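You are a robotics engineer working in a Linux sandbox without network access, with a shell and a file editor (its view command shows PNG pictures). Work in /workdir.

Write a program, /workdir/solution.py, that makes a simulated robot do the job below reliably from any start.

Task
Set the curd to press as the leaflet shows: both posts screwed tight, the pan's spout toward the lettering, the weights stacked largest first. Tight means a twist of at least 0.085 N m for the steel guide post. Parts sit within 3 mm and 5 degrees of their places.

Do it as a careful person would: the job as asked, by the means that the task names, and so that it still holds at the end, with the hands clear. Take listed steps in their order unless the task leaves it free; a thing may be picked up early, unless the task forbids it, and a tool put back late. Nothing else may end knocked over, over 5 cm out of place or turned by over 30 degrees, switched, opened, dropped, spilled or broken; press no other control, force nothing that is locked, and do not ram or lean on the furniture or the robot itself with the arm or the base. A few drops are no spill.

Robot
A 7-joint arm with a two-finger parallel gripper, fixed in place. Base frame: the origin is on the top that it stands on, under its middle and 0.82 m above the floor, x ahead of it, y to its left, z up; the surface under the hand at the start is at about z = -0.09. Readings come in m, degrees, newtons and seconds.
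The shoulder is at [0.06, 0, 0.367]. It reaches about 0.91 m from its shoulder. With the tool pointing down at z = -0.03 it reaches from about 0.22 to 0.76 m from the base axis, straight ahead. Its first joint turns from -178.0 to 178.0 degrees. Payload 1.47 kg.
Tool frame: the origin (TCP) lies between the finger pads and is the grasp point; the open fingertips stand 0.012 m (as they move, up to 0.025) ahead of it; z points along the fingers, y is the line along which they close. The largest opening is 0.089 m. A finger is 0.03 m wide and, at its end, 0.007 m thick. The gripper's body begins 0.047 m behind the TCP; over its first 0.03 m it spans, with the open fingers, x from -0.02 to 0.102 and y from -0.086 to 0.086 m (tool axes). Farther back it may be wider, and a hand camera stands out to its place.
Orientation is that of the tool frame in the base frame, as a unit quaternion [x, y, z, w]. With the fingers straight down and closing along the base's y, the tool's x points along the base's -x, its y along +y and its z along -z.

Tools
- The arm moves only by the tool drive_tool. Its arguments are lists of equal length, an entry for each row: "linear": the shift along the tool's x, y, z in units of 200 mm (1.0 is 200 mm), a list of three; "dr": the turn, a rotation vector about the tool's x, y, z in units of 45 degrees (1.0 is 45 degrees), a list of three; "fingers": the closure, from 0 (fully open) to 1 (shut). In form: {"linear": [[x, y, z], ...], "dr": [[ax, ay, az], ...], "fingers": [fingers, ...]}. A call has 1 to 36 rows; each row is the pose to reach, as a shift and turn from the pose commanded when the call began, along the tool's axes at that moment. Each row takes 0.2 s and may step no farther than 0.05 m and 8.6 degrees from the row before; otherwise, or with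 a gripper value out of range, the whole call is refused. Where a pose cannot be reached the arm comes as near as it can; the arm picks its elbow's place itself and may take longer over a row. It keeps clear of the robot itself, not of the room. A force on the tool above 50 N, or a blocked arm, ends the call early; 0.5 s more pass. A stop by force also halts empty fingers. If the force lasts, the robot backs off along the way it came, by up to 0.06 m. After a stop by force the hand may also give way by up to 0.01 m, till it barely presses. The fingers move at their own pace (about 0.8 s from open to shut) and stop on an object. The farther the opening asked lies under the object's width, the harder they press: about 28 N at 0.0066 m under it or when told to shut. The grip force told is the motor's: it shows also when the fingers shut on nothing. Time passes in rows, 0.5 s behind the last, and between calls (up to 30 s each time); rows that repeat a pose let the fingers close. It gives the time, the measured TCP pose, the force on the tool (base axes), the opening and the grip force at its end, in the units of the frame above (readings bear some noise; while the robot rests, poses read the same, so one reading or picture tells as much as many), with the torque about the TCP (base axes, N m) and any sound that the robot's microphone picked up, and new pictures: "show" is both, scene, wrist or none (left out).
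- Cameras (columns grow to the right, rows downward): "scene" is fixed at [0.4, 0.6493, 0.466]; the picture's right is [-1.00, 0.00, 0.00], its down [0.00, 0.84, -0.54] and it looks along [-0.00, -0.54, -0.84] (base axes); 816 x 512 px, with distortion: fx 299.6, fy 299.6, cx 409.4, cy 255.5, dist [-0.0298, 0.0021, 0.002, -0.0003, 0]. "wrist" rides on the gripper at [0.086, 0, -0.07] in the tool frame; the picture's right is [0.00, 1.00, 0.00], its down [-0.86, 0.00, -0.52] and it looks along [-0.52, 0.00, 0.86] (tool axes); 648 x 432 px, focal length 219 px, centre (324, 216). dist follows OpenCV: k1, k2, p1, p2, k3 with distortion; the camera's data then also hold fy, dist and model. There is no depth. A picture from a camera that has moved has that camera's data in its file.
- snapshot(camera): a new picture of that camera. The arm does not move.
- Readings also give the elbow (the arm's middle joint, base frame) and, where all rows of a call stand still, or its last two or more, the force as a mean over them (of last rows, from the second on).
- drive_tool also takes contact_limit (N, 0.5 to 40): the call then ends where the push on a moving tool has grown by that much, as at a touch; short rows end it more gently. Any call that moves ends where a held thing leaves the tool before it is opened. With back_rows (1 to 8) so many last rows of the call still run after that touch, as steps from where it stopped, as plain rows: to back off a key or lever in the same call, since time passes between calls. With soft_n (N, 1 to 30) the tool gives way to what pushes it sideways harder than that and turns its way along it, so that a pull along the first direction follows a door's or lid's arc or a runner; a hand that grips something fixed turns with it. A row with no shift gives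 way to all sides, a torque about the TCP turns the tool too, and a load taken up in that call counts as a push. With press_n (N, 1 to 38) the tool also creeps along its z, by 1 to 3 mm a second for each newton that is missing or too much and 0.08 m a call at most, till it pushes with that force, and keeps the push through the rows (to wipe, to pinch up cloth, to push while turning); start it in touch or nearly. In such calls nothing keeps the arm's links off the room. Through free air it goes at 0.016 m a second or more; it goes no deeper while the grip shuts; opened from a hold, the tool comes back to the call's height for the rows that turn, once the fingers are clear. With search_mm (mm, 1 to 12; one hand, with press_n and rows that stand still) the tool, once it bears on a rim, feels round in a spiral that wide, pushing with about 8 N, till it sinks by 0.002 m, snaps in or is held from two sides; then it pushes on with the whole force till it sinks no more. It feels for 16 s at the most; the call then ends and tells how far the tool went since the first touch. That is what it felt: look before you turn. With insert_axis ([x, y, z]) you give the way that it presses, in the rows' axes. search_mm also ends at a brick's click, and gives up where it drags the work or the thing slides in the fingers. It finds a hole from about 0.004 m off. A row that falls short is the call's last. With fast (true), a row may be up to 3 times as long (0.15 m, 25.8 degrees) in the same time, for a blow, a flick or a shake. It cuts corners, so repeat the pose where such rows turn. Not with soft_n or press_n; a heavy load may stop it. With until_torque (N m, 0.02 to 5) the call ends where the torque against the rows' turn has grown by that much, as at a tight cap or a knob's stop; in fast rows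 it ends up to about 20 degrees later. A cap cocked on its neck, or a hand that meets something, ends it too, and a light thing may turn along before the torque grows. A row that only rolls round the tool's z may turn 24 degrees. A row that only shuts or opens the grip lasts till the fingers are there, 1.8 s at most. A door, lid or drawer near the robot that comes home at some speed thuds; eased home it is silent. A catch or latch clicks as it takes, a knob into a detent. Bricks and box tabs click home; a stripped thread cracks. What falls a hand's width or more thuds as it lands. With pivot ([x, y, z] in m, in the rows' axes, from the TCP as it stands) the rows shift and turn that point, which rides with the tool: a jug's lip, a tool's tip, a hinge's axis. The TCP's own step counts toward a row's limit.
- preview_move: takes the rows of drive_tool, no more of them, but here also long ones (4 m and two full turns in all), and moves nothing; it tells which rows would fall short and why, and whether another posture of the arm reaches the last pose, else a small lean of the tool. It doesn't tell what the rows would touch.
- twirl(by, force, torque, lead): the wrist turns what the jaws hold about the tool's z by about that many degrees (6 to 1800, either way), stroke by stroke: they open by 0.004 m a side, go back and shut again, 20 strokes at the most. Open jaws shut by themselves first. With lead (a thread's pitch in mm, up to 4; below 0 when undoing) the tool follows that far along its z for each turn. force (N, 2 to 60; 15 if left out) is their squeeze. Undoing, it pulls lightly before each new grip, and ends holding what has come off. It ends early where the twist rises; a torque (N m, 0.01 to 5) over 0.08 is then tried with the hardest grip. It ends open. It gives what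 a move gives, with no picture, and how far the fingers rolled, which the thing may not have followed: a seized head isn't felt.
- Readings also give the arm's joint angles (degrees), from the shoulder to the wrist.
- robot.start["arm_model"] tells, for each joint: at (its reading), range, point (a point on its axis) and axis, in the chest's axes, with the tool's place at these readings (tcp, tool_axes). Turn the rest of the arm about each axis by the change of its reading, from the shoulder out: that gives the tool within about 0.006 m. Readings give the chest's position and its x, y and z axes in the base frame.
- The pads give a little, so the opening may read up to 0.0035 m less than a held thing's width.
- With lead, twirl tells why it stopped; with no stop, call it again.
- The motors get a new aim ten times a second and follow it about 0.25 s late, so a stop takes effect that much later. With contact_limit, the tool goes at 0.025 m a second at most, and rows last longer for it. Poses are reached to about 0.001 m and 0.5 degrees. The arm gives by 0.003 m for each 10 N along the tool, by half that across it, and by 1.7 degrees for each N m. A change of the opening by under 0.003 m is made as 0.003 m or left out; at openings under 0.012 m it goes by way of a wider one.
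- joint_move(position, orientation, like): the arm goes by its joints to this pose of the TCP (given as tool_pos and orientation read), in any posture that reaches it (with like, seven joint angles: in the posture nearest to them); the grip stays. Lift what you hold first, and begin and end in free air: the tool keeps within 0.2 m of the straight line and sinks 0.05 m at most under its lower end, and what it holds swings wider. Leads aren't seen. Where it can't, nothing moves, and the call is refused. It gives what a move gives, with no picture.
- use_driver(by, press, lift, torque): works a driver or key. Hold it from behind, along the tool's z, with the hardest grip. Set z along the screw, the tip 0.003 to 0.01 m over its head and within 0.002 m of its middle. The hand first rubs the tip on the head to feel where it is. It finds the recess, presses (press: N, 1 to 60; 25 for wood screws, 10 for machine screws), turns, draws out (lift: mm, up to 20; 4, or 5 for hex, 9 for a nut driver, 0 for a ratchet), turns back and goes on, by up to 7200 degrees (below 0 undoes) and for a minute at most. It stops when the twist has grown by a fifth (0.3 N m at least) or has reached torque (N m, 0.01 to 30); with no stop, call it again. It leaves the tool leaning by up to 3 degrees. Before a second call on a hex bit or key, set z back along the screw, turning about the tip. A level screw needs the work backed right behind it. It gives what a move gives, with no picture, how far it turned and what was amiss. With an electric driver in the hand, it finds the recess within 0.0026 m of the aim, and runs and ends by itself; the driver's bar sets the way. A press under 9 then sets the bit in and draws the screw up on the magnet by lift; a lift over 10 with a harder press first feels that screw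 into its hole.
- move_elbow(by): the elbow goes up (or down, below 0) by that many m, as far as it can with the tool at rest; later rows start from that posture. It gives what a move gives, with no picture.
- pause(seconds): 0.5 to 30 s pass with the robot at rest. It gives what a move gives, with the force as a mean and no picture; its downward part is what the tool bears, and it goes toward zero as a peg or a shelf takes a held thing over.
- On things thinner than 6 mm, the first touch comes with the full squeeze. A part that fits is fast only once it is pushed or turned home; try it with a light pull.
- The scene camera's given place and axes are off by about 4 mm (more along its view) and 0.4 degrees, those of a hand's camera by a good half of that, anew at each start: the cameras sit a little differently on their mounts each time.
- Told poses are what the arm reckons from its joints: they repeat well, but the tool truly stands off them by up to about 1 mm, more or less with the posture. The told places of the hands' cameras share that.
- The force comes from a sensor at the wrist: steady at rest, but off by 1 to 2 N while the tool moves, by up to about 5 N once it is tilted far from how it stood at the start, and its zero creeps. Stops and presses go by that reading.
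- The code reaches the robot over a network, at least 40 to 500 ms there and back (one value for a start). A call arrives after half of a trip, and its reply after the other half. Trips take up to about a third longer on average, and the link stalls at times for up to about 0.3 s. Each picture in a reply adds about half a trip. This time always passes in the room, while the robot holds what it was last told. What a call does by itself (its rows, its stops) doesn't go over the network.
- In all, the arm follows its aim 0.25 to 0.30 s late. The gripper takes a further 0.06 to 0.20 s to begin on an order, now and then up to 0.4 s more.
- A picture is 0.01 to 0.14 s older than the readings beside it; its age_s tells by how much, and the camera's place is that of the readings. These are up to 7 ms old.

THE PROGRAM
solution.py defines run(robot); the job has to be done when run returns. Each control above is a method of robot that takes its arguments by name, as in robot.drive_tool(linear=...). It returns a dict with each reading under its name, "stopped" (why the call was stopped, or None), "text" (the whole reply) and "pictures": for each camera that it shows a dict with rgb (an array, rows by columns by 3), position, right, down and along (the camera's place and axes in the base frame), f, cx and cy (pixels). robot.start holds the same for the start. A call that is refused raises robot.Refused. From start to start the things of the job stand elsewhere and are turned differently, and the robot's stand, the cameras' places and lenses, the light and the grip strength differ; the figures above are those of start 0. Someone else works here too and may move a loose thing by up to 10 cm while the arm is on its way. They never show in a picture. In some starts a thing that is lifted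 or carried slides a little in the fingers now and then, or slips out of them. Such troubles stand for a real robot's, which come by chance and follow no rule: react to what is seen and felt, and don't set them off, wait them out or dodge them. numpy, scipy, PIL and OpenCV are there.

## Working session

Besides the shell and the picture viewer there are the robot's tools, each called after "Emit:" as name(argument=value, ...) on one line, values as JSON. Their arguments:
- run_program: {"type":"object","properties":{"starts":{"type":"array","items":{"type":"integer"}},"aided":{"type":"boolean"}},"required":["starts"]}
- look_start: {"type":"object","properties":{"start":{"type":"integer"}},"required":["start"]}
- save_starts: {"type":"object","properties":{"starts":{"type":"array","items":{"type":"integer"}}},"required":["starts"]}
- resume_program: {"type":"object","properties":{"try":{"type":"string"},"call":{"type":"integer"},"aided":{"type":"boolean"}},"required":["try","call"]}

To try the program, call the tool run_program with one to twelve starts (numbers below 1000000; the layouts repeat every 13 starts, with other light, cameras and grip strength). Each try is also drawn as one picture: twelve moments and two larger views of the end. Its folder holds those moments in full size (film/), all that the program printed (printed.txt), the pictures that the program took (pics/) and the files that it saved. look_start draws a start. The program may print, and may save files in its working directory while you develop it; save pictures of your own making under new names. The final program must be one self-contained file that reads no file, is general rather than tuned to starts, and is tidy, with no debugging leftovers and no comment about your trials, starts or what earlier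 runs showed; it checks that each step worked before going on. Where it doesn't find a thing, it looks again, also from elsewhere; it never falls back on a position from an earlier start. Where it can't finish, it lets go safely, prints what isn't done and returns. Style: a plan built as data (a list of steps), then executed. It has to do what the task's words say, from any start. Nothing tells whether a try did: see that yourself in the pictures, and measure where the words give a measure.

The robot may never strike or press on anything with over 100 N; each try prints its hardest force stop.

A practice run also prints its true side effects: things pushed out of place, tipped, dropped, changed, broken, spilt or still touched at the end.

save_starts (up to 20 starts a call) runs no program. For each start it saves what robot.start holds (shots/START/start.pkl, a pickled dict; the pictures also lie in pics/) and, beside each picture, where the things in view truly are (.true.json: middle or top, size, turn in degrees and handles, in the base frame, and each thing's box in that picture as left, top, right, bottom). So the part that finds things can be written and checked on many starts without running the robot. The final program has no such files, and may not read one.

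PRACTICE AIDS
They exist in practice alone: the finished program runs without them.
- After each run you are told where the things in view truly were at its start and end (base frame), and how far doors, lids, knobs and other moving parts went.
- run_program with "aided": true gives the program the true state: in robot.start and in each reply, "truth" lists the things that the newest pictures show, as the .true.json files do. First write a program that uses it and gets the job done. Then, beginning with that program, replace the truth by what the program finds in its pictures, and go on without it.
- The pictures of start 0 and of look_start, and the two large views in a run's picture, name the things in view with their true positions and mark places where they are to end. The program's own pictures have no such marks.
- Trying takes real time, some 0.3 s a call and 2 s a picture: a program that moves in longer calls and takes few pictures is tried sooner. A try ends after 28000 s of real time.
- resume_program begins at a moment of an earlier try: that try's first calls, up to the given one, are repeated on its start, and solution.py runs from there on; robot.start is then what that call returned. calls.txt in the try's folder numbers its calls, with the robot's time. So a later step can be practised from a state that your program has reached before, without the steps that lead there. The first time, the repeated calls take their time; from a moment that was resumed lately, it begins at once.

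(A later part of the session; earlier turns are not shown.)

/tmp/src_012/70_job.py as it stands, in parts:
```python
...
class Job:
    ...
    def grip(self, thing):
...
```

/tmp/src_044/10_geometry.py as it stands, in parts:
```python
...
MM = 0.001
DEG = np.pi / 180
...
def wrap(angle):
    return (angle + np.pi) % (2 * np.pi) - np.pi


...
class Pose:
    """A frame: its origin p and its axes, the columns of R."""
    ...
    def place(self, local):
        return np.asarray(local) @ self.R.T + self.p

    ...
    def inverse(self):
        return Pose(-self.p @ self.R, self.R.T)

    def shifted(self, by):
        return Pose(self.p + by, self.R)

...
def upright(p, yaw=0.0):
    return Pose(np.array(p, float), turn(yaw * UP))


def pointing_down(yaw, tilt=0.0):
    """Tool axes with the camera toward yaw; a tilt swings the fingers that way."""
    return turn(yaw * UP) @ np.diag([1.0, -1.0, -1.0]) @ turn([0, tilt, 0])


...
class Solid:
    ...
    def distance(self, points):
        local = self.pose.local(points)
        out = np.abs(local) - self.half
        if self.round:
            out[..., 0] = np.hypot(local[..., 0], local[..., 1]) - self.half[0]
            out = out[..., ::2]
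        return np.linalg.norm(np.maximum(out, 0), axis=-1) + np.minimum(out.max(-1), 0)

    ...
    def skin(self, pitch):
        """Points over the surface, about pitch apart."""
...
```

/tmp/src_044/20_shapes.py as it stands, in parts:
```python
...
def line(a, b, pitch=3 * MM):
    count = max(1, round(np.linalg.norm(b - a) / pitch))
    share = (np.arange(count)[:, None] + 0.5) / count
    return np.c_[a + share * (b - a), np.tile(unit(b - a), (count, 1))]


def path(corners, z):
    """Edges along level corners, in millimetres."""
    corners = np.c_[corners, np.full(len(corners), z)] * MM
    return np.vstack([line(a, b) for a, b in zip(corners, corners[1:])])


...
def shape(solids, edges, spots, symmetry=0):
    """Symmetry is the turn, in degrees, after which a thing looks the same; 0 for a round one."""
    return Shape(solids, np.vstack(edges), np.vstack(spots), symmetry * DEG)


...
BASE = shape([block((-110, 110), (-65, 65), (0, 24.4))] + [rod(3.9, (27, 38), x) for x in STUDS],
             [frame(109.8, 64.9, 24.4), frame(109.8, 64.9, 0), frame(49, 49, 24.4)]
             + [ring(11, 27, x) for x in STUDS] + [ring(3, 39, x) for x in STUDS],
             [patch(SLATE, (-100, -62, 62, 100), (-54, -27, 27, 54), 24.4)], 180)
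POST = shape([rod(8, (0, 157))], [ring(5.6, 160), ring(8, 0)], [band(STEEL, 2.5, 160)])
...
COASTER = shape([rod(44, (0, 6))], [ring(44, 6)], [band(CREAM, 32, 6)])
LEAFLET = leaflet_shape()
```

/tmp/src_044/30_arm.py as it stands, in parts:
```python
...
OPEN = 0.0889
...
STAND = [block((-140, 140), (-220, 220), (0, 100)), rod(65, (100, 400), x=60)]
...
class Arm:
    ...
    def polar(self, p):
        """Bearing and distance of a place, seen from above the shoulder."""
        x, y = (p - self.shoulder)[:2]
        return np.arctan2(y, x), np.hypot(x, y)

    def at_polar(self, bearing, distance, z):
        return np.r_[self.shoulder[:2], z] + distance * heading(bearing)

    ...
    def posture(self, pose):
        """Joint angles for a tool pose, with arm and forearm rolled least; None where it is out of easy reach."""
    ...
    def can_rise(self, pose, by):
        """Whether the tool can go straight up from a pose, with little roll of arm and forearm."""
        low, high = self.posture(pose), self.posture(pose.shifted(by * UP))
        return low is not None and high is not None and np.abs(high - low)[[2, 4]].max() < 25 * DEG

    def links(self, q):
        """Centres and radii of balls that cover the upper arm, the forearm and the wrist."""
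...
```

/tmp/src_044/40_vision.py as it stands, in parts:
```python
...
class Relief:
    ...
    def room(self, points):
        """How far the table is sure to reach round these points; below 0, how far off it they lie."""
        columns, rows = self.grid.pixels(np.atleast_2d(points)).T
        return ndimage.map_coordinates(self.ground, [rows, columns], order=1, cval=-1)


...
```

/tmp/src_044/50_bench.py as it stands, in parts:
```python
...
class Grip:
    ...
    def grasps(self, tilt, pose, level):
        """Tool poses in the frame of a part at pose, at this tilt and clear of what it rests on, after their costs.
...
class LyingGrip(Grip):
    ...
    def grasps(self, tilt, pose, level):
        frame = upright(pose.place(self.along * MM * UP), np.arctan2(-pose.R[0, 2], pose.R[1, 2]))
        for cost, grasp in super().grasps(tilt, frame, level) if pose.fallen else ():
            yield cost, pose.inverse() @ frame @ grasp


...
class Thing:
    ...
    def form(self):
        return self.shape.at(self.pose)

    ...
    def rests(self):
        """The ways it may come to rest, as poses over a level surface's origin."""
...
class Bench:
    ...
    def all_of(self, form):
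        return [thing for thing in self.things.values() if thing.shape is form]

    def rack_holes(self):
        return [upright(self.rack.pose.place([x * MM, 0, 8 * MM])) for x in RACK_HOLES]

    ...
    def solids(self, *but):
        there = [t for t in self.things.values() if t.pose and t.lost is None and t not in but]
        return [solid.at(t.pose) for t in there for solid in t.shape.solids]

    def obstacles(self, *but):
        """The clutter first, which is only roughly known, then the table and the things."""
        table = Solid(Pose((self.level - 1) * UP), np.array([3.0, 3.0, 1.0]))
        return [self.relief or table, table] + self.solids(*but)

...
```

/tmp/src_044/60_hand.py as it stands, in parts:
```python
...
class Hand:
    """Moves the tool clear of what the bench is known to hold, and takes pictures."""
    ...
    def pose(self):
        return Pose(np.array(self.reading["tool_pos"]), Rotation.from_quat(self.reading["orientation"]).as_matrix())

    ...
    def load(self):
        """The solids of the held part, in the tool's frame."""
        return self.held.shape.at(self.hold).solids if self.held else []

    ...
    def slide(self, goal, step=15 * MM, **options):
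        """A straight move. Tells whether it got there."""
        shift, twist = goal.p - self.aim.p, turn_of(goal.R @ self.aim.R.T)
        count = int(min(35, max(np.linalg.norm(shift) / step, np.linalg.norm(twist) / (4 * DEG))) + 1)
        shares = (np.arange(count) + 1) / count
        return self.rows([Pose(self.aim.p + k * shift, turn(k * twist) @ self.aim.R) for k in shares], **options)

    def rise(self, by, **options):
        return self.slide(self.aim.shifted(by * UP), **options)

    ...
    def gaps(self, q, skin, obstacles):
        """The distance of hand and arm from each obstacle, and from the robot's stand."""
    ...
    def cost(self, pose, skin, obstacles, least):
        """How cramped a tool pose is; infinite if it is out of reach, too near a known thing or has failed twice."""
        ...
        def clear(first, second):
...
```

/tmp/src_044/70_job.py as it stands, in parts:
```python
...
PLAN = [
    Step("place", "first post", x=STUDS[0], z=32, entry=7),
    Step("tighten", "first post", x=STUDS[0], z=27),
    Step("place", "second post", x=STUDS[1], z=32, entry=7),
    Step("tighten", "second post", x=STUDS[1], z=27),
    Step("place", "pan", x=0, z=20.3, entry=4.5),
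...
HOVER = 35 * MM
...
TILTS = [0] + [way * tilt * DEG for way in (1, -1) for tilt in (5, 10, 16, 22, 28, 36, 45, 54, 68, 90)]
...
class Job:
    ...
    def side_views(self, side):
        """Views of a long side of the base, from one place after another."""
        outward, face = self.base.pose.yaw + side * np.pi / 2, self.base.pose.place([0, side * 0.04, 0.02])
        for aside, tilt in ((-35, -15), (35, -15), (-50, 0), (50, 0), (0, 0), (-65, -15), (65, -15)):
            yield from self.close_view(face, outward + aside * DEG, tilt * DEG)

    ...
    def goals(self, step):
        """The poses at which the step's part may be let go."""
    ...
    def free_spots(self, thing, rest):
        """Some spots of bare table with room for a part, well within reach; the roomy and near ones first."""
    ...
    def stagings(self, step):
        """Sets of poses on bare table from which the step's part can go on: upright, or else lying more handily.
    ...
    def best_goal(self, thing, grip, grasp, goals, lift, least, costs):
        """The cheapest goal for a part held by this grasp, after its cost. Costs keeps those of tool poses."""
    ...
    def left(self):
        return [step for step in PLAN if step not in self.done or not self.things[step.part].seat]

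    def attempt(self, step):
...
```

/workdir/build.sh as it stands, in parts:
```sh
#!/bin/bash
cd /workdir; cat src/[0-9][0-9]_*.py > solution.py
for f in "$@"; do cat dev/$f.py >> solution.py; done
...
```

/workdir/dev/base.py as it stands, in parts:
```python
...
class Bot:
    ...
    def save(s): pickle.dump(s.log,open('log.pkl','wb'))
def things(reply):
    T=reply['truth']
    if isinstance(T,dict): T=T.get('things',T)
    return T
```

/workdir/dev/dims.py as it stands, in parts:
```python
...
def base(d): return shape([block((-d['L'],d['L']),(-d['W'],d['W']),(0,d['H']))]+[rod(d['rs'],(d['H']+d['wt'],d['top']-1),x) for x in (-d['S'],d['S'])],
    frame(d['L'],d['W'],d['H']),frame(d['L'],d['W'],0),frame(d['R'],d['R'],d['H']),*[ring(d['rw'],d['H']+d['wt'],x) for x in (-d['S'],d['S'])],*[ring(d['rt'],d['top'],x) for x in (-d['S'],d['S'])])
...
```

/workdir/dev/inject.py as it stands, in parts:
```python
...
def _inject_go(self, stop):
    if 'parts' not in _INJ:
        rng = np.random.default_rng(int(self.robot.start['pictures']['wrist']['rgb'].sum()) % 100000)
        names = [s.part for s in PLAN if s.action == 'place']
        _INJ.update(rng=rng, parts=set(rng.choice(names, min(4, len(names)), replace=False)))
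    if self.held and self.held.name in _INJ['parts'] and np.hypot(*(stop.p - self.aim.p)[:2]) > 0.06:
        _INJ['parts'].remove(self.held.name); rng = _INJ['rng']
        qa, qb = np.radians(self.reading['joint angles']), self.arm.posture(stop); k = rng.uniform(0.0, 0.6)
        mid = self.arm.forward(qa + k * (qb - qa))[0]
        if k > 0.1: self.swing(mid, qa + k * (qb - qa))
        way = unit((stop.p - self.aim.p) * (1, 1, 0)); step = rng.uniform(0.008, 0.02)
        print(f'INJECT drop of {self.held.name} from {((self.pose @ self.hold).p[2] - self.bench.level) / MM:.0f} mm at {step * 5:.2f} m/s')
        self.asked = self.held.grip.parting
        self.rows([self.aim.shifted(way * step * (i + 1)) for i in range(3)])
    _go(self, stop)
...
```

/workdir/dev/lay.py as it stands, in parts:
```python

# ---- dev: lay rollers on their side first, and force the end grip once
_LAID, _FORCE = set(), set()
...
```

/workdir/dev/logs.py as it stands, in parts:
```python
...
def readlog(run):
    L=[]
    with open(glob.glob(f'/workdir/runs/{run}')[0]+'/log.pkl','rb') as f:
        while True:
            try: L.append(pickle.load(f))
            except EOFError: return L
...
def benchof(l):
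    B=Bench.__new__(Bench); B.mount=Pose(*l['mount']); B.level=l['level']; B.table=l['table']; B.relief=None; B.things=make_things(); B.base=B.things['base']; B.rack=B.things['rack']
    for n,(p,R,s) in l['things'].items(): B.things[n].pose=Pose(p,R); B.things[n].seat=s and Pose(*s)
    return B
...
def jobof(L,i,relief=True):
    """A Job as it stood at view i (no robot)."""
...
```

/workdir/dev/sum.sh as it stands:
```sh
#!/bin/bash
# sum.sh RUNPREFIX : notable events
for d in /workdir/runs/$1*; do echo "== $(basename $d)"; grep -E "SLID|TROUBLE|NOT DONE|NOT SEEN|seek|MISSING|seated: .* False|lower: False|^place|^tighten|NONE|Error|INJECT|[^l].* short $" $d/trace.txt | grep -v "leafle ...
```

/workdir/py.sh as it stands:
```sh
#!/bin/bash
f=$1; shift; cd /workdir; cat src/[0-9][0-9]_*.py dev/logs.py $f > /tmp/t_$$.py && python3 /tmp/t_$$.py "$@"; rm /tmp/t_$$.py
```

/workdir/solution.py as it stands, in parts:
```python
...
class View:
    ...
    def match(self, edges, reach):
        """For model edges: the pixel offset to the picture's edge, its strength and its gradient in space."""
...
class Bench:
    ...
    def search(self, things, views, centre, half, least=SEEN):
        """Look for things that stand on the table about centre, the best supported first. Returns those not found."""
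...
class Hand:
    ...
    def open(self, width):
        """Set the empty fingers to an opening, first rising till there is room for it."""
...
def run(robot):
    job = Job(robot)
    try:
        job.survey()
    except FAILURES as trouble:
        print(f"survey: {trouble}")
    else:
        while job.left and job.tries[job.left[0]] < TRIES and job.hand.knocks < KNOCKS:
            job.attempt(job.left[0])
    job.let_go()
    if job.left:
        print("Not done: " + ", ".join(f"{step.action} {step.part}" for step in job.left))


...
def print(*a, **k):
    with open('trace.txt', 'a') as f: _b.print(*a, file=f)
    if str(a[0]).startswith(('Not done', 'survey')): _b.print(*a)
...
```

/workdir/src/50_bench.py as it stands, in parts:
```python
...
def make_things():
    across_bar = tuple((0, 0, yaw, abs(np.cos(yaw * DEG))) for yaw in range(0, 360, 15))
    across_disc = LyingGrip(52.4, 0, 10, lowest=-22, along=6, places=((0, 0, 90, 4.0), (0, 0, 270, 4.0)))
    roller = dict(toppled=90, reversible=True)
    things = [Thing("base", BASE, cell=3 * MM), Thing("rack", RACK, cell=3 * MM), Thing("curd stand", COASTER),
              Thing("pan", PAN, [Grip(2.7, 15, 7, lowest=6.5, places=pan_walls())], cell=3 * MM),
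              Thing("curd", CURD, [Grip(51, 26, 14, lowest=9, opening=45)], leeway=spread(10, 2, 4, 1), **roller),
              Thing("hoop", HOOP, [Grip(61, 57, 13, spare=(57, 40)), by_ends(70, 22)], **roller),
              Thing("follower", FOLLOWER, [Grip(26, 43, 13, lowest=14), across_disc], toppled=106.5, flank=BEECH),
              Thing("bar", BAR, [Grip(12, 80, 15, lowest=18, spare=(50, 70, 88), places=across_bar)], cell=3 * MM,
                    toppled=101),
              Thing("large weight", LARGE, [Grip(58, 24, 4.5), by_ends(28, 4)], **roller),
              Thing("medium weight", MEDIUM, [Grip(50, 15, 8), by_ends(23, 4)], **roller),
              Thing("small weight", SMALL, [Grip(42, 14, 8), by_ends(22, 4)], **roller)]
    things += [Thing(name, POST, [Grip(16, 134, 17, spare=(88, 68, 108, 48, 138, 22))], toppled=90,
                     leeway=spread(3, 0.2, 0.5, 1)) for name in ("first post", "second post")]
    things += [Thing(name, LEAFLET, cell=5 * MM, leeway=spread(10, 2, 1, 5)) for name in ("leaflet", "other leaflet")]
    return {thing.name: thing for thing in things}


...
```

```bash
cd /workdir; dev/sum.sh 046_start191 150 40;  dev/sum.sh 046_start193 150 12; grep -n "slipped" -B9 runs/046_start191/trace.txt | cut -c1-170 | tail -32
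```

```text
== 046_start191
 TROUBLE in drive_tool place/take: it slipped out of the fingers
place pan: it slipped out of the fingers
 attempt: place pan try 1 NOT DONE t=417
 seek: pan 4 views 0.66 at [647.7 197. -89.7] leeway 0 err [-1.3 -0.8 0.3] lean 0.0/0 yaw -0.3
 TROUBLE in drive_tool place/take: it slipped out of the fingers
place pan: it slipped out of the fingers
 attempt: place pan try 2 NOT DONE t=459
 seek: pan 4 views 0.66 at [642.1 190.4 -89.9] leeway 0 err [-1.1 -0.2 0.1] lean 0.0/0 yaw 0.1
 TROUBLE in drive_tool insert/carry: it slipped out of the fingers
place medium weight: it slipped out of the fingers
 attempt: place medium weight try 1 NOT DONE t=838
 seek: medium weight 4 views 0.78 at [131. 425.4 -89.2] leeway 0 err [-1. -0.6 1.3] lean 0.0/0
 in_fingers: medium weight 0.73 hold [ 1.5 0. 31. ] [-8.5 0. ] err [-2. -0.7 -0.6] lean 1.7/1 SLID
 TROUBLE in joint_move insert/carry: it slipped out of the fingers
place small weight: it slipped out of the fingers
 attempt: place small weight try 1 NOT DONE t=953
 seek: small weight 4 views 0.17 at [488.6 320.1 92.6] leeway 6 err [-230.7 190.8 -87.4] lean 2.2/0
 seek: small weight 8 views 0.18 at [488.7 319.9 90.2] leeway 6 err [-230.9 190.8 -89.8] lean 3.2/0
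 seek: small weight 12 views 0.18 at [488.7 319.9 90.2] leeway 6 err [-230.9 190.8 -89.8] lean 3.2/0
place small weight: it was not found again
 attempt: place small weight try 2 NOT DONE t=1053
 seek: small weight 4 views 0.15 at [490. 319.1 104.6] leeway 6 err [-228.3 190.2 -75.5] lean 3.8/0
 seek: small weight 8 views 0.20 at [488.9 319.3 91. ] leeway 6 err [-230.7 190.4 -89. ] lean 3.0/0
 seek: small weight 12 views 0.20 at [488.9 319.3 91. ] leeway 6 err [-230.7 190.4 -89. ] lean 3.0/0
place small weight: it was not found again
 attempt: place small weight try 3 NOT DONE t=1154
 seek: small weight 4 views 0.23 at [489.4 319.3 91. ] leeway 6 err [-229.7 189.8 -89. ] lean 2.4/0
 seek: small weight 8 views 0.15 at [490.7 326.4 101.7] leeway 6 err [-228.4 196.1 -78.4] lean 6.6/0
 seek: small weight 12 views 0.15 at [490.7 326.4 101.7] leeway 6 err [-228.4 196.1 -78.4] lean 6.6/0
place small weight: it was not found again
 attempt: place small weight try 4 NOT DONE t=1254
 seek: small weight 4 views 0.13 at [489.7 320. 104.5] leeway 6 err [-229.3 190.8 -75.5] lean 1.3/0
 seek: small weight 8 views 0.11 at [491.1 307.5 106.9] leeway 6 err [-227.8 177.2 -73.2] lean 6.7/0
 seek: small weight 12 views 0.13 at [-67.2 219.4 -46.3] leeway 6 err [-794.1 82.8 -236.6] lean 86.4/0
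place small weight: it was not found again
 attempt: place small weight try 5 NOT DONE t=1356
 seek: small weight 4 views 0.21 at [489.6 319.8 92.6] leeway 6 err [-230. 190.7 -87.4] lean 2.8/0
 seek: small weight 8 views 0.20 at [492.1 325.7 102.8] leeway 6 err [-225.7 198.4 -77.4] lean 10.9/0
 seek: small weight 12 views 0.20 at [492.1 325.7 102.8] leeway 6 err [-225.7 198.4 -77.4] lean 10.9/0
place small weight: it was not found again
== 046_start193
 in_fingers: second post 0.72 hold [ -2.8 -0.4 170.3] [0.7 0.2] err [-0.4 -2.4 -1.5] lean 0.7/0 SLID
 lower: False above 38.8
place second post: it does not come to rest
 attempt: place second post try 1 NOT DONE t=247
 attempt: place pan try 1 NOT DONE t=417
 TROUBLE in joint_move insert/carry: it slipped out of the fingers
place hoop: it slipped out of the fingers
 attempt: place hoop try 1 NOT DONE t=549
 seek: hoop 4 views 0.67 at [559.4 596.6 -59.5] leeway 0 err [ 0. -0.8 -0.5] lean 90.0/90
 attempt: place hoop try 2 NOT DONE t=655
 seek: hoop 4 views 0.65 at [712.2 169.9 -59.6] leeway 0 err [ 0.5 -0.8 -0.6] lean 90.0/90
 attempt: place hoop try 3 NOT DONE t=726
182-    443.4 drive take/reach_for p [620.2 160.6 -16.8] miss [0.2 0.5 0.5] F [0.3, -0.1, 0.6] w 23.6 g 0.1   
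183-   view 41
184-  search: pan 0.81 err [-0.5 -0.4  0.6] lean 0.0/0 yaw -0.1 [0.4s]
185-    447.3 drive take/reach_for p [619.8 160.7 -56.8] miss [0.1 0.1 0.1] F [0.8, -0.7, 0.8] w 23.6 g 0.0   
186-    449.2 drive place/take p [619.7 160.7 -56.7] miss [-0.   0.1  0.2] F [0.4, -0.2, 0.6] w 2.9 g 25.4   
187-    455.8 drive place/take p [619.7 160.9 -12. ] miss [-0.   0.3 -0.1] F [0.3, 0.1, 0.4] w 14.8 g 0.0   
188:   TROUBLE in drive_tool place/take: it slipped out of the fingers
189:place pan: it slipped out of the fingers
--
457-    816.9 drive take/reach_for p [128.2 421.7 -19.5] miss [0.1 0.1 0.3] F [0.1, 0.0, 0.8] w 70.0 g 0.0   
458-   view 101
459-  search: medium weight 0.60 err [-0.2  0.2  1.2] lean 0.0/0 [0.1s]
460-    820.6 drive take/reach_for p [128.3 421.6 -60.1] miss [ 0.2 -0.1 -0.2] F [0.2, -0.1, 0.9] w 70.0 g 0.1   
461-    822.7 drive place/take p [128.5 422.  -60.1] miss [ 0.4  0.3 -0.2] F [0.5, 0.0, 1.2] w 49.1 g 27.7   
462-    825.6 drive place/take p [128.1 421.  -14.3] miss [-0.  -0.7  0.6] F [0.4, 0.0, -2.3] w 49.1 g 27.9   
463-   view 102
464-  in_fingers: medium weight 0.66 hold [ 2.3  0.  29.4] [-10.  -0.] err [-0.1 -0.7  0.9] lean 0.1/0 [0.4s]
465-    835.4 drive insert/carry p [128.3 420.3 203.6] miss [ 0.   0.  -0.1] F [0.4, 0.0, 0.7] w 61.6 g 0.0   
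466:   TROUBLE in drive_tool insert/carry: it slipped out of the fingers
467:place medium weight: it slipped out of the fingers
--
539-    933.8 drive take/reach_for p [718.7 129.5 -60.1] miss [-0.4  0.1 -0.6] F [-0.1, 0.1, 0.9] w 61.9 g 0.0   
540-    935.9 drive place/take p [718.6 129.5 -59.9] miss [-0.5  0.1 -0.4] F [0.4, 0.0, 0.7] w 41.6 g 28.1   
541-    938.9 drive place/take p [718.4 129.1 -15.3] miss [-0.7 -0.3 -0.8] F [-0.5, 0.2, -1.2] w 41.6 g 27.9   
542-   view 121
543-  in_fingers: small weight 0.72 hold [ 0.3  0.  29.5] [0.1 0. ] err [-0.3  0.1  0.2] lean 0.3/0 [0.0s]
544-    944.1 drive insert/carry p [718.1 129.  209.3] miss [-0.3 -0.1 -0.4] F [0.0, 0.2, -1.6] w 41.6 g 27.9   
545-   view 122
546-  in_fingers: small weight 0.78 hold [ 0.5  0.  29.4] [ 0.4 -0. ] err [-0.4  0.  -0.1] lean 0.6/0 [0.0s]
547-    950.5 drive insert/carry p [540.9 300.  213.7] miss [ 0.   0.  -0.1] F [-0.1, -0.1, 0.8] w 54.0 g 0.2   
548:   TROUBLE in joint_move insert/carry: it slipped out of the fingers
549:place small weight: it slipped out of the fingers
```

```bash
cd /workdir && cat > /tmp/slips.py <<'EOF'
import re,glob,numpy as np
rows=[]
runs=sorted(glob.glob('runs/0*/trace.txt')); nat=0
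for f in runs:
    if int(f[5:8])<13: continue
    sol=open(f.replace('trace.txt','solution.py')).read()
    if 'dev: lay' in sol or '_DROPS' in sol or 'INJECT drop' in open(f).read() or re.search(r'^INJECT [^?t]',open(f).read(),re.M): continue
    nat+=1
    T=open(f).read().split('\n'); bad=any(l.startswith('Not done') for l in T)
    for i,l in enumerate(T):
        m=re.match(r'(place|tighten) (.*): it slipped',l)
        if not m: continue
        ctl=re.search(r'TROUBLE in (\w+) (\S+):',T[i-1]); P=[re.search(r' p \[([^\]]*)\]',x) for x in T[max(0,i-8):i]]; P=[np.array(p[1].split(),float) for p in P if p]
        s=next((re.search(r'seek: .* views (\S+) at \[([^\]]*)\].*lean ([\d.]+)',x) for x in T[i:i+25] if 'seek:' in x),None)
        if not s: continue
        at=np.array(s[2].split(),float)
        rows.append((ctl[1][:5] if ctl else '?',m[2],f[5:-10],P[-1][2],np.hypot(*(P[-1]-P[-2])[:2]) if len(P)>1 else 0,float(s[1]),np.hypot(*(at-P[-1])[:2]),float(s[3]),'FAILED RUN' if bad else ''))
print(nat,'runs')
for r in sorted(rows): print('%s %-14s %-14s z %4.0f moved %4.0f merit %.2f dist %4.0f lean %3.0f %s'%r)
EOF
python3 /tmp/slips.py; head -20 dev/inject.py
```

```text
113 runs
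drive bar            027_start131   z   49 moved    0 merit 0.74 dist    1 lean   0 
drive follower       015_start35    z  111 moved    1 merit 0.19 dist  155 lean   0 FAILED RUN
drive follower       017_start40    z  -11 moved    1 merit 0.44 dist   53 lean  74 FAILED RUN
drive follower       018_start48    z   59 moved    1 merit 0.55 dist   20 lean   0 
drive follower       043_start169   z  110 moved    0 merit 0.47 dist   82 lean  74 FAILED RUN
drive follower       045_start178   z  109 moved    0 merit 0.51 dist   91 lean  74 FAILED RUN
drive hoop           023_start72    z   18 moved    0 merit 0.76 dist    3 lean   0 
drive hoop           023_start72    z   18 moved    0 merit 0.76 dist    4 lean   0 
drive hoop           045_start182   z   18 moved    1 merit 0.74 dist   99 lean  90 
drive large weight   017_start45    z  230 moved    0 merit 0.73 dist   11 lean   0 
drive large weight   027_start136   z  211 moved    0 merit 0.82 dist    2 lean   0 
drive large weight   027_start141   z   51 moved    1 merit 0.82 dist    3 lean   0 
drive large weight   032_start156   z  212 moved    1 merit 0.68 dist   18 lean  90 
drive large weight   046_start193   z  -18 moved    1 merit 0.82 dist    1 lean   0 
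drive medium weight  027_start140   z   36 moved    1 merit 0.78 dist    8 lean   0 
drive medium weight  045_start181   z  233 moved    0 merit 0.82 dist    1 lean   0 
drive medium weight  045_start182   z   70 moved    0 merit 0.64 dist   46 lean  90 
drive medium weight  045_start182   z   92 moved    0 merit 0.72 dist   18 lean   0 
drive medium weight  046_start191   z  204 moved    1 merit 0.78 dist    6 lean   0 FAILED RUN
drive pan            015_start35    z    2 moved    1 merit 0.43 dist   47 lean   0 FAILED RUN
drive pan            017_start38    z  175 moved    1 merit 0.58 dist   54 lean   0 
drive pan            027_start131   z  163 moved    0 merit 0.72 dist   46 lean   0 
drive pan            043_start158   z  -20 moved    1 merit 0.77 dist   56 lean   0 
drive pan            045_start182   z  -20 moved    0 merit 0.45 dist   48 lean   0 
drive pan            046_start191   z  -25 moved    0 merit 0.66 dist   45 lean   0 FAILED RUN
drive pan            046_start191   z  -12 moved    0 merit 0.66 dist   37 lean   0 FAILED RUN
drive pan            046_start195   z  116 moved    0 merit 0.68 dist   27 lean   0 
drive small weight   018_start48    z   68 moved    1 merit 0.79 dist   50 lean   0 
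drive small weight   027_start130   z  -15 moved    0 merit 0.79 dist    8 lean   0 
drive small weight   027_start130   z   70 moved    1 merit 0.79 dist    5 lean   0 
drive small weight   027_start141   z  209 moved    0 merit 0.77 dist    7 lean   0 
drive small weight   032_start163   z  211 moved    1 merit 0.73 dist   15 lean   0 
drive small weight   045_start184   z   48 moved    1 merit 0.76 dist    1 lean   0 
drive small weight   046_start186   z  -15 moved    0 merit 0.77 dist    4 lean   0 
joint bar            045_start174   z  220 moved    0 merit 0.73 dist    1 lean   0 
joint follower       017_start40    z  191 moved   79 merit 0.40 dist  150 lean  74 FAILED RUN
joint follower       017_start48    z  112 moved   53 merit 0.16 dist  150 lean   0 FAILED RUN
joint follower       046_start186   z  112 moved  150 merit 0.49 dist  107 lean   0 
joint hoop           027_start136   z  288 moved   69 merit 0.64 dist   44 lean  90 
joint hoop           029_start151   z   94 moved   65 merit 0.17 dist  174 lean   0 FAILED RUN
joint hoop           046_start193   z  148 moved   26 merit 0.67 dist  123 lean  90 
joint pan            045_start182   z  166 moved   41 merit 0.45 dist   68 lean   0 
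joint small weight   017_start45    z  249 moved    0 merit 0.76 dist    3 lean   0 
joint small weight   046_start191   z  214 moved  246 merit 0.17 dist   56 lean   2 FAILED RUN


# ---- dev: forced drops in transit
_go = Hand.go
_INJ = {}
def _inject_go(self, stop):
    if 'parts' not in _INJ:
        rng = np.random.default_rng(int(self.robot.start['pictures']['wrist']['rgb'].sum()) % 100000)
        names = [s.part for s in PLAN if s.action == 'place']
        _INJ.update(rng=rng, parts=set(rng.choice(names, min(4, len(names)), replace=False)))
    if self.held and self.held.name in _INJ['parts'] and np.hypot(*(stop.p - self.aim.p)[:2]) > 0.06:
        _INJ['parts'].remove(self.held.name); rng = _INJ['rng']
        qa, qb = np.radians(self.reading['joint angles']), self.arm.posture(stop); k = rng.uniform(0.0, 0.6)
        mid = self.arm.forward(qa + k * (qb - qa))[0]
        if k > 0.1: self.swing(mid, qa + k * (qb - qa))
        way = unit((stop.p - self.aim.p) * (1, 1, 0)); step = rng.uniform(0.008, 0.02)
        print(f'INJECT drop of {self.held.name} from {((self.pose @ self.hold).p[2] - self.bench.level) / MM:.0f} mm at {step * 5:.2f} m/s')
        self.asked = self.held.grip.parting
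        self.rows([self.aim.shifted(way * step * (i + 1)) for i in range(3)])
    _go(self, stop)
```

```bash
cd /workdir; cat dev/t_plan.py; cat > /tmp/lay13.py <<'EOF'
J0=Job(_Robot); A=J0.arm
for s in range(182,195):
    L=readlog(f'04[56]_start{s}'); k=[j for j,m in enumerate(L) if 'reach_for' in m['where']][0]; B=benchof(L[k])
    lf=min((t for t in B.all_of(LEAFLET) if t.pose),key=lambda t:np.linalg.norm(t.pose.p-B.base.pose.p)); inv=lf.pose.inverse()
    b=inv@B.base.pose
    print(s%13,'leaflet r %.2f face-bearing %4.0f'%(A.polar(lf.pose.p)[1],wrap(lf.pose.yaw-np.pi/2-A.polar(lf.pose.p)[0])/DEG),'base r %.2f'%A.polar(B.base.pose.p)[1],(b.p[:2]*100).round(),round(b.yaw/DEG),' '.join('%s(%d,%d|%d)'%(t.name[:3],*((inv@t.pose).p[:2]*100).round(),A.polar(t.pose.p)[1]*100) for t in B.things.values() if t.pose and t.shape not in (LEAFLET,POST,BASE,COASTER)))
EOF
./py.sh /tmp/lay13.py
```

```text
# plan the whole job offline from the surveyed state of logged runs
for pat in sys.argv[1:]:
  for d in sorted(glob.glob('/workdir/runs/'+pat)):
    run=d.split('/')[-1]; L=readlog(run); ks=[j for j,m in enumerate(L) if 'reach_for' in m['where']]
    if not ks: continue
    J=jobof(L,ks[0]); H=J.hand; B=J.bench; out=[]; del L
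    for step in PLAN:
        if step.action!='place': continue
        th=J.things[step.part]; goals=J.goals(step); t0=time.time()
        c,g=J.best_grasp(th,th.pose,goals,step.lift); tag=''; r0=J.arm.polar(th.pose.p)[1]
        if not g:
            fp=next(J.stagings(step)); c,g=J.best_grasp(th,th.pose,fp,0.035); tag=' STAGED'
            if g: th.pose=J.best_goal(th,g,fp,0.035,0.5*MM,{})[1]; c,g=J.best_grasp(th,th.pose,goals,step.lift)
        if not g: out.append(f'{step.part} r{r0:.2f} NO GRASP{tag}'); goal=goals[0]
        else:
            goal=J.best_goal(th,g,goals,step.lift,0.5*MM,{})[1]
            P=(th.pose@g).shifted(0.045*UP); H.reading=dict(H.reading,tool_pos=P.p,orientation=Rotation.from_matrix(P.R).as_quat(),width=th.grip.shut*MM); H.reading['joint angles']=np.degrees(H.arm.posture(P)); H.held,H.hold=th,g.inverse()
            try: r=H.stops((goal@g).shifted(step.lift*UP))
            except Trouble: r=None
            H.held=None
            if tag or not r or g.lean>20*DEG or c>12: out.append('%s r%.2f t%.0f c%.0f%s%s'%(step.part,r0,g.lean/DEG,c,tag,'' if r else ' NO ROUTE'))
        th.pose=goal; th.seat=J.base.pose.inverse()@goal
    print(run,'; '.join(out),flush=True)
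0 leaflet r 0.32 face-bearing   13 base r 0.55 [  3. -24.] 7 rac(35,-11|50) pan(-18,-35|71) cur(28,-26|60) hoo(-6,-44|76) fol(10,-39|70) bar(-23,-18|57) lar(23,-16|49) med(38,-36|73) sma(-27,-25|66)
1 leaflet r 0.31 face-bearing   41 base r 0.50 [ -1. -21.] 0 rac(29,-24|47) pan(-14,-42|74) cur(23,-40|63) hoo(0,-48|74) fol(-20,-28|65) bar(-32,-18|66) lar(27,-5|29) med(33,-43|67) sma(-2,-35|63)
2 leaflet r 0.29 face-bearing   33 base r 0.52 [ -0. -26.] 7 rac(29,-9|35) pan(-10,-50|77) cur(18,-38|61) hoo(6,-40|65) fol(-18,-30|63) bar(-26,-10|54) lar(18,-21|45) med(33,-27|53) sma(-31,-26|68)
3 leaflet r 0.33 face-bearing   40 base r 0.53 [ -2. -24.] 5 rac(31,-25|51) pan(-28,-36|78) cur(27,-16|41) hoo(-8,-39|70) fol(4,-43|69) bar(-28,-15|62) lar(18,-23|48) med(19,-51|75) sma(-28,-25|70)
4 leaflet r 0.34 face-bearing   28 base r 0.50 [ 12. -19.] 8 rac(41,-10|46) pan(-5,-28|62) cur(23,-35|65) hoo(11,-39|69) fol(2,-43|74) bar(-14,-19|58) lar(36,-38|71) med(31,-13|45) sma(-18,-31|70)
5 leaflet r 0.30 face-bearing   28 base r 0.47 [  3. -19.] -4 rac(35,-7|39) pan(-20,-41|75) cur(32,-40|69) hoo(3,-39|66) fol(12,-38|64) bar(-21,-18|56) lar(24,-21|49) med(35,-18|49) sma(-14,-25|58)
6 leaflet r 0.58 face-bearing -148 base r 0.44 [  2. -20.] -179 rac(32,-12|72) pan(1,-44|32) cur(34,-38|65) hoo(-17,-39|16) fol(20,-47|51) bar(-26,-20|29) lar(19,-17|59) med(-3,-32|32) sma(-25,-29|20)
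7 leaflet r 0.32 face-bearing    9 base r 0.51 [ -1. -19.] 0 rac(25,-17|52) pan(-23,-28|65) cur(23,-33|67) hoo(-14,-42|75) fol(10,-41|73) bar(-34,-28|71) lar(32,-7|47) med(37,-22|62) sma(-11,-31|65)
8 leaflet r 0.22 face-bearing    5 base r 0.51 [ -6. -29.] -6 rac(24,-22|49) pan(-33,-30|62) cur(27,-35|62) hoo(-8,-52|74) fol(1,-47|69) bar(-30,-16|49) lar(27,-4|36) med(13,-18|41) sma(-36,-47|78)
9 leaflet r 0.32 face-bearing    4 base r 0.53 [ -5. -21.] 13 rac(28,-22|59) pan(-25,-24|62) cur(18,-38|71) hoo(-13,-37|70) fol(-4,-39|71) bar(-34,-13|57) lar(13,-15|48) med(27,-3|42) sma(-35,-24|67)
10 leaflet r 0.26 face-bearing   18 base r 0.54 [ -2. -28.] 0 rac(30,-12|42) pan(-23,-34|66) cur(35,-29|59) hoo(-2,-50|75) fol(15,-22|47) bar(-29,-20|58) lar(9,-46|70) med(24,-46|72) sma(-37,-27|68)
11 leaflet r 0.25 face-bearing   25 base r 0.47 [ -2. -22.] 19 rac(29,-32|58) pan(-20,-49|78) cur(33,-22|49) hoo(5,-52|74) fol(4,-42|65) bar(-31,-18|58) lar(17,-16|39) med(21,-47|70) sma(-37,-29|71)
12 leaflet r 0.59 face-bearing -145 base r 0.42 [ -3. -21.] -170 rac(27,-18|67) pan(-25,-37|14) cur(14,-49|47) hoo(-7,-51|27) fol(4,-34|40) bar(-28,-14|35) lar(26,-45|60) med(14,-24|54) sma(-40,-14|34)
```

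```bash
cd /workdir && cat > dev/t_random.py <<'EOF'
# plan the whole job on mixed and jittered layouts, with a kinematic stand-in for the robot
import os, copy as _c, builtins
CACHE='/tmp/layouts.pkl'
if not os.path.exists(CACHE):
    out=[]
    for s in range(182,195):
        L=readlog(f'04[56]_start{s}'); k=[j for j,m in enumerate(L) if 'reach_for' in m['where']][0]; J=jobof(L,k)
        out.append((dict(L[k],jpg=None),J.bench.relief))
    pickle.dump(out,open(CACHE,'wb'))
LAY=pickle.load(open(CACHE,'rb'))
def leaflet_of(B): return min((t for t in B.all_of(LEAFLET) if t.pose),key=lambda t:np.linalg.norm(t.pose.p-B.base.pose.p))
BENCHES=[benchof(l) for l,_ in LAY]
def random_job(seed):
    rng=np.random.default_rng(seed); k=rng.integers(13); J=jobof([LAY[k][0]],0,relief=False); B=J.bench; B.relief=LAY[k][1]; lf=leaflet_of(B).pose
    names=['base','rack','bar','pan','curd stand','hoop','follower','curd','large weight','medium weight','small weight']
    while True:
        for n in names+['first post','second post']: B.things[n].pose=None
        for n in names:
            t=B.things[n]
            for _ in range(300):
                O=BENCHES[rng.integers(13)]
                if not O.things[n].pose: continue
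                rel=leaflet_of(O).pose.inverse()@O.things[n].pose; jit=0.025 if n=='base' else 0.06
                yaw=rel.yaw+rng.uniform(-1,1)*{'base':15,'rack':40,'bar':40}.get(n,180)*DEG
                P=lf@upright(rel.p+rng.uniform(-jit,jit,3)*(1,1,0),yaw); P=upright(np.r_[P.p[:2],B.level],P.yaw); r=J.arm.polar(P.p)[1]
                lo,hi={'base':(0.4,0.58),'rack':(0.3,0.73),'bar':(0.25,0.73)}.get(n,(0.14,0.785))
                pts=np.vstack([s.skin(0.01) for s in t.shape.at(P).solids])
                if lo<r<hi and min(s.distance(pts).min() for s in B.solids()+STAND)>0.02 and B.relief.room(pts).min()>0: t.pose=P; break
            else: break
        else: break
    for post,hole in zip(B.all_of(POST),B.rack_holes()): post.pose=hole
    return J,k
LOG=[]
def put(H,P,q):
    H.reading=dict(H.reading,tool_pos=P.p,orientation=Rotation.from_matrix(P.R).as_quat(),force=[0,0,0],stopped=None); H.aim=P
    if q is not None: H.reading['joint angles']=np.degrees(q)
def fake_call(H,control,aim=None,**a):
    if control=='drive_tool': H.reading['width']=H.asked if H.asked>0 else H.now.grip.shut*MM
    if aim:
        q=H.arm.posture(aim); put(H,aim,q)
        if q is None and H.strict: LOG.append('unreachable')
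    return True
Hand.call=fake_call; Hand.misfit=lambda H,t:0; Hand.look=lambda H:H.pose; Hand.strict=False
Job.sight=Job.regard=Job.screw=lambda *a:True
def fake_align(J,place,offset): J.hand.slide((J.base.pose@place@J.hand.hold.inverse()).shifted(offset)); return J.base.pose@place
def fake_lower(J,z,slack): J.hand.rise(z-(J.hand.pose@J.hand.hold).p[2]); return True
def fake_check(J,step,views=()):
    t=J.things[step.part]; t.seat=upright(np.array([step.x,0,step.z])*MM,(J.base.pose.inverse()@t.pose).yaw); t.pose=J.base.pose@t.seat; return True
Job.align,Job.lower,Job.check=fake_align,fake_lower,fake_check
_cg=Job.choose_grasp
def choose(J,step):
    g=_cg(J,step); t=J.things[step.part]; c=J.hand.cost(t.pose@g,J.hand.skin(t.grip.approach),J.bench.obstacles(t),0)
    if c>12: LOG.append(f'{t.name} cost {c:.0f} tilt {g.lean/DEG:.0f}')
    return g
Job.choose_grasp=choose
def lost(J,thing,hints): thing.lost=None; raise SystemError
Job.find_again=lost
def print(*a,**k): LOG.append(a[0])
def one(seed):
    J,k=random_job(seed); H=J.hand; LOG.clear(); b=J.arm.polar(J.base.pose.p)[0]; P=Pose(J.arm.at_polar(b,0.58,J.bench.level+0.33),pointing_down(b,28*DEG)); put(H,P,J.arm.posture(P)); H.reading['width']=OPEN
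    sides=[len(list(islice(J.side_views(s),2))) for s in (-1,1)]
    if min(sides)<2: LOG.append(f'side views {sides}')
    try:
        while J.left and J.tries[J.left[0]]<5:
            step=J.left[0]; H.now=J.things[step.part]; J.attempt(step)
    except SystemError: pass
    staged=[s.part for s,n in J.tries.items() if n>1]
    return f"{seed} layout {k} {'FAILED '+J.left[0].part+' r %.2f'%J.arm.polar(J.things[J.left[0].part].pose.p)[1] if J.left else 'ok'} {staged or ''} {LOG or ''}"
if len(sys.argv)>2:
    from multiprocessing import Pool
    with Pool(2) as p:
        for r in p.imap(one,range(int(sys.argv[1]),int(sys.argv[2]))): builtins.print(r,flush=True)
EOF
export OMP_NUM_THREADS=1 OPENBLAS_NUM_THREADS=1; time timeout 560 ./py.sh dev/t_random.py 0 12 2>&1 | cut -c1-250
```

```text
0 layout 11 ok  
1 layout 6 ok  
2 layout 10 ok  
3 layout 10 ok  
4 layout 9 ok  
5 layout 8 ok  
6 layout 5 ok  
7 layout 12 ok ['pan'] ['place pan: there is no clear way']
8 layout 9 ok  
9 layout 5 ok  
10 layout 10 ok ['pan'] 
11 layout 1 ok  
real	3m2.270s
user	5m52.960s
sys	0m0.613s
```

```bash
cd /workdir && export OMP_NUM_THREADS=1 OPENBLAS_NUM_THREADS=1; (timeout 3400 ./py.sh dev/t_random.py 12 212 > /tmp/random1.txt 2>&1; echo finished) 
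```

```text
Still running in the background as job /tmp/bash_jobs.1000/392d281374c8 (pid 16989).
```

```bash
sleep 560; wc -l /tmp/random1.txt; grep -v "ok  $" /tmp/random1.txt | cut -c1-260
```

```text
153 /tmp/random1.txt
16 layout 7 ok ['follower'] 
23 layout 0 ok ['follower'] 
27 layout 0 ok ['follower'] 
34 layout 0 ok ['follower'] 
36 layout 4 ok ['pan'] 
38 layout 3 ok ['pan'] 
54 layout 4 ok ['follower'] 
57 layout 0 ok ['follower'] 
81 layout 0 ok ['follower'] 
83 layout 9 ok ['follower'] 
88 layout 6 ok ['follower'] 
92 layout 5 ok ['pan'] 
98 layout 4 ok ['follower'] 
102 layout 5 ok ['pan'] 
103 layout 7 ok ['follower'] 
113 layout 3 FAILED pan r 0.78 ['pan'] ['place pan: there is no way to grasp it']
119 layout 5 ok ['follower'] 
122 layout 11 ok ['follower'] 
135 layout 6 ok ['pan'] ['place pan: there is no clear way']
143 layout 12 FAILED medium weight r 0.77 ['medium weight'] ['place medium weight: there is no way to grasp it']
164 layout 7 FAILED pan r 0.78 ['pan'] ['place pan: there is no way to grasp it']
```

```bash
cd /workdir && cat > /tmp/why.py <<'EOF'
ARGS=sys.argv[1:]; sys.argv=sys.argv[:1]
exec(open('/workdir/dev/t_random.py').read())
for a in ARGS:
    seed,name=a.split(':'); J,k=random_job(int(seed)); A=J.arm; t=J.things[name]
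    for st in PLAN:
        if st.part==name: step=st; break
        x=J.things[st.part]; x.seat=upright(np.array([st.x,0,st.z])*MM); x.pose=J.base.pose@x.seat
    pose=t.pose; grip=t.grip
    skin,obst=J.hand.skin(grip.approach),J.bench.obstacles(t)+t.shape.at(pose).solids
    names=['relief','table']+[x.name for x in J.things.values() if x.pose and x is not t for s in x.shape.solids]+['self']*len(t.shape.solids)+['stand']*2
    builtins.print(a,'polar',np.array(A.polar(pose.p)),'base',np.array(A.polar(J.base.pose.p)),'level',round(J.bench.level,3)); rows=[]
    for c,g in [e for tilt in TILTS for e in grip.grasps(tilt,pose,J.bench.level)]:
        tool=pose@g; q=A.posture(tool)
        if q is not None:
            G=J.hand.gaps(q,skin,obst); i=1+np.argmin(G[1:]); balls,radii=A.links(q); d=obst[i].distance(balls)-radii if i<len(obst) else np.array([9])
            rows.append((round(G[i]*1000,1),names[i],'link %d'%(d.argmin()//6) if abs(d.min()-G[i])<1e-9 else 'hand','lean %.0f'%(tool.lean/DEG),'rise',bool(A.can_rise(tool,0.05))))
    for r in sorted(rows,reverse=True)[:6]: builtins.print('   ',*r)
    builtins.print('   ',len(rows),'reachable')
EOF
./py.sh /tmp/why.py 113:pan 164:pan "143:medium weight"
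```

```text
113:pan polar [-0.5   0.78] base [-0.35  0.52] level -0.09
    0.7 self hand lean 45 rise True
    0.2 self hand lean 28 rise True
    -0.1 hoop hand lean 36 rise True
    -0.3 self hand lean 36 rise True
    -0.3 self hand lean 36 rise True
    -0.4 self hand lean 45 rise True
    84 reachable
164:pan polar [0.54 0.78] base [0.71 0.57] level -0.091
    2.2 self hand lean 36 rise True
    2.1 self hand lean 36 rise True
    2.1 self hand lean 28 rise True
    0.9 follower hand lean 45 rise True
    0.8 self hand lean 45 rise True
    0.5 self hand lean 45 rise True
    58 reachable
143:medium weight polar [-0.15  0.77] base [-0.06  0.41] level 0.001
    -0.7 other leaflet hand lean 45 rise True
    -1.0 other leaflet hand lean 45 rise True
    -1.0 other leaflet hand lean 45 rise True
    -1.0 other leaflet hand lean 36 rise True
    -1.0 other leaflet hand lean 36 rise True
    -1.0 other leaflet hand lean 22 rise True
    112 reachable
```

```bash
cd /workdir && cat > /tmp/why2.py <<'EOF'
ARGS=sys.argv[1:]; sys.argv=sys.argv[:1]
exec(open('/workdir/dev/t_random.py').read())
P=builtins.print; ims=[]
for a in ARGS:
    seed,name=a.split(':'); J,k=random_job(int(seed)); A=J.arm; t=J.things[name]
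    for st in PLAN:
        if st.part==name: step=st; break
        x=J.things[st.part]; x.seat=upright(np.array([st.x,0,st.z])*MM); x.pose=J.base.pose@x.seat
    pose=t.pose; grip=t.grip
    skin,obst=J.hand.skin(grip.approach),J.bench.obstacles(t)+t.shape.at(pose).solids
    spots=J.free_spots(t,t.rests()[0]); P(a,'spots',[np.array(A.polar(s)) for s in spots])
    for c,g in [e for tilt in TILTS for e in grip.grasps(tilt,pose,J.bench.level)]:
        tool=pose@g; cc=J.hand.cost(tool,skin,obst,MM)
        if cc<1e9: P('  ',round(c+cc,1),'lean %.0f'%(g.lean/DEG),g.p*1000,A.can_rise(tool,0.05),J.best_goal(t,grip,g,J.goals(step),step.lift,1.5*MM,{})[0],[J.best_goal(t,grip,g,s,HOVER,1.5*MM,{})[0] for s in J.stagings(step)])
    im=np.zeros((600,600,3),np.uint8); px=lambda p:tuple(np.round([300-(p[1]-J.base.pose.p[1])*600,300-(p[0]-J.base.pose.p[0])*600]).astype(int))
    for x in J.things.values():
        if x.pose:
            for p in x.form.edges[:,:3]: cv2.circle(im,px(p),1,(255,80,80) if x is t else (255,255,255),-1)
    cv2.circle(im,px(A.shoulder),5,(0,255,0),-1); cv2.line(im,px(A.shoulder),px(pose.p),(0,255,0)); ims.append(im)
    for s in spots: cv2.circle(im,px(s),5,(0,255,255),-1)
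from PIL import Image
Image.fromarray(np.hstack(ims)).save('/tmp/a.png')
EOF
./py.sh /tmp/why2.py 113:pan 164:pan; grep -c . /tmp/random1.txt;  grep FAILED /tmp/random1.txt
```

```text
113:pan spots [array([0.26, 0.55])]
164:pan spots []
   13.4 lean 28 [23.71 46.6  35.14] True inf []
   14.8 lean 36 [14.61 46.6  35.11] True inf []
   16.3 lean 36 [27.61 46.6  35.11] True inf []
157
113 layout 3 FAILED pan r 0.78 ['pan'] ['place pan: there is no way to grasp it']
143 layout 12 FAILED medium weight r 0.77 ['medium weight'] ['place medium weight: there is no way to grasp it']
164 layout 7 FAILED pan r 0.78 ['pan'] ['place pan: there is no way to grasp it']
```

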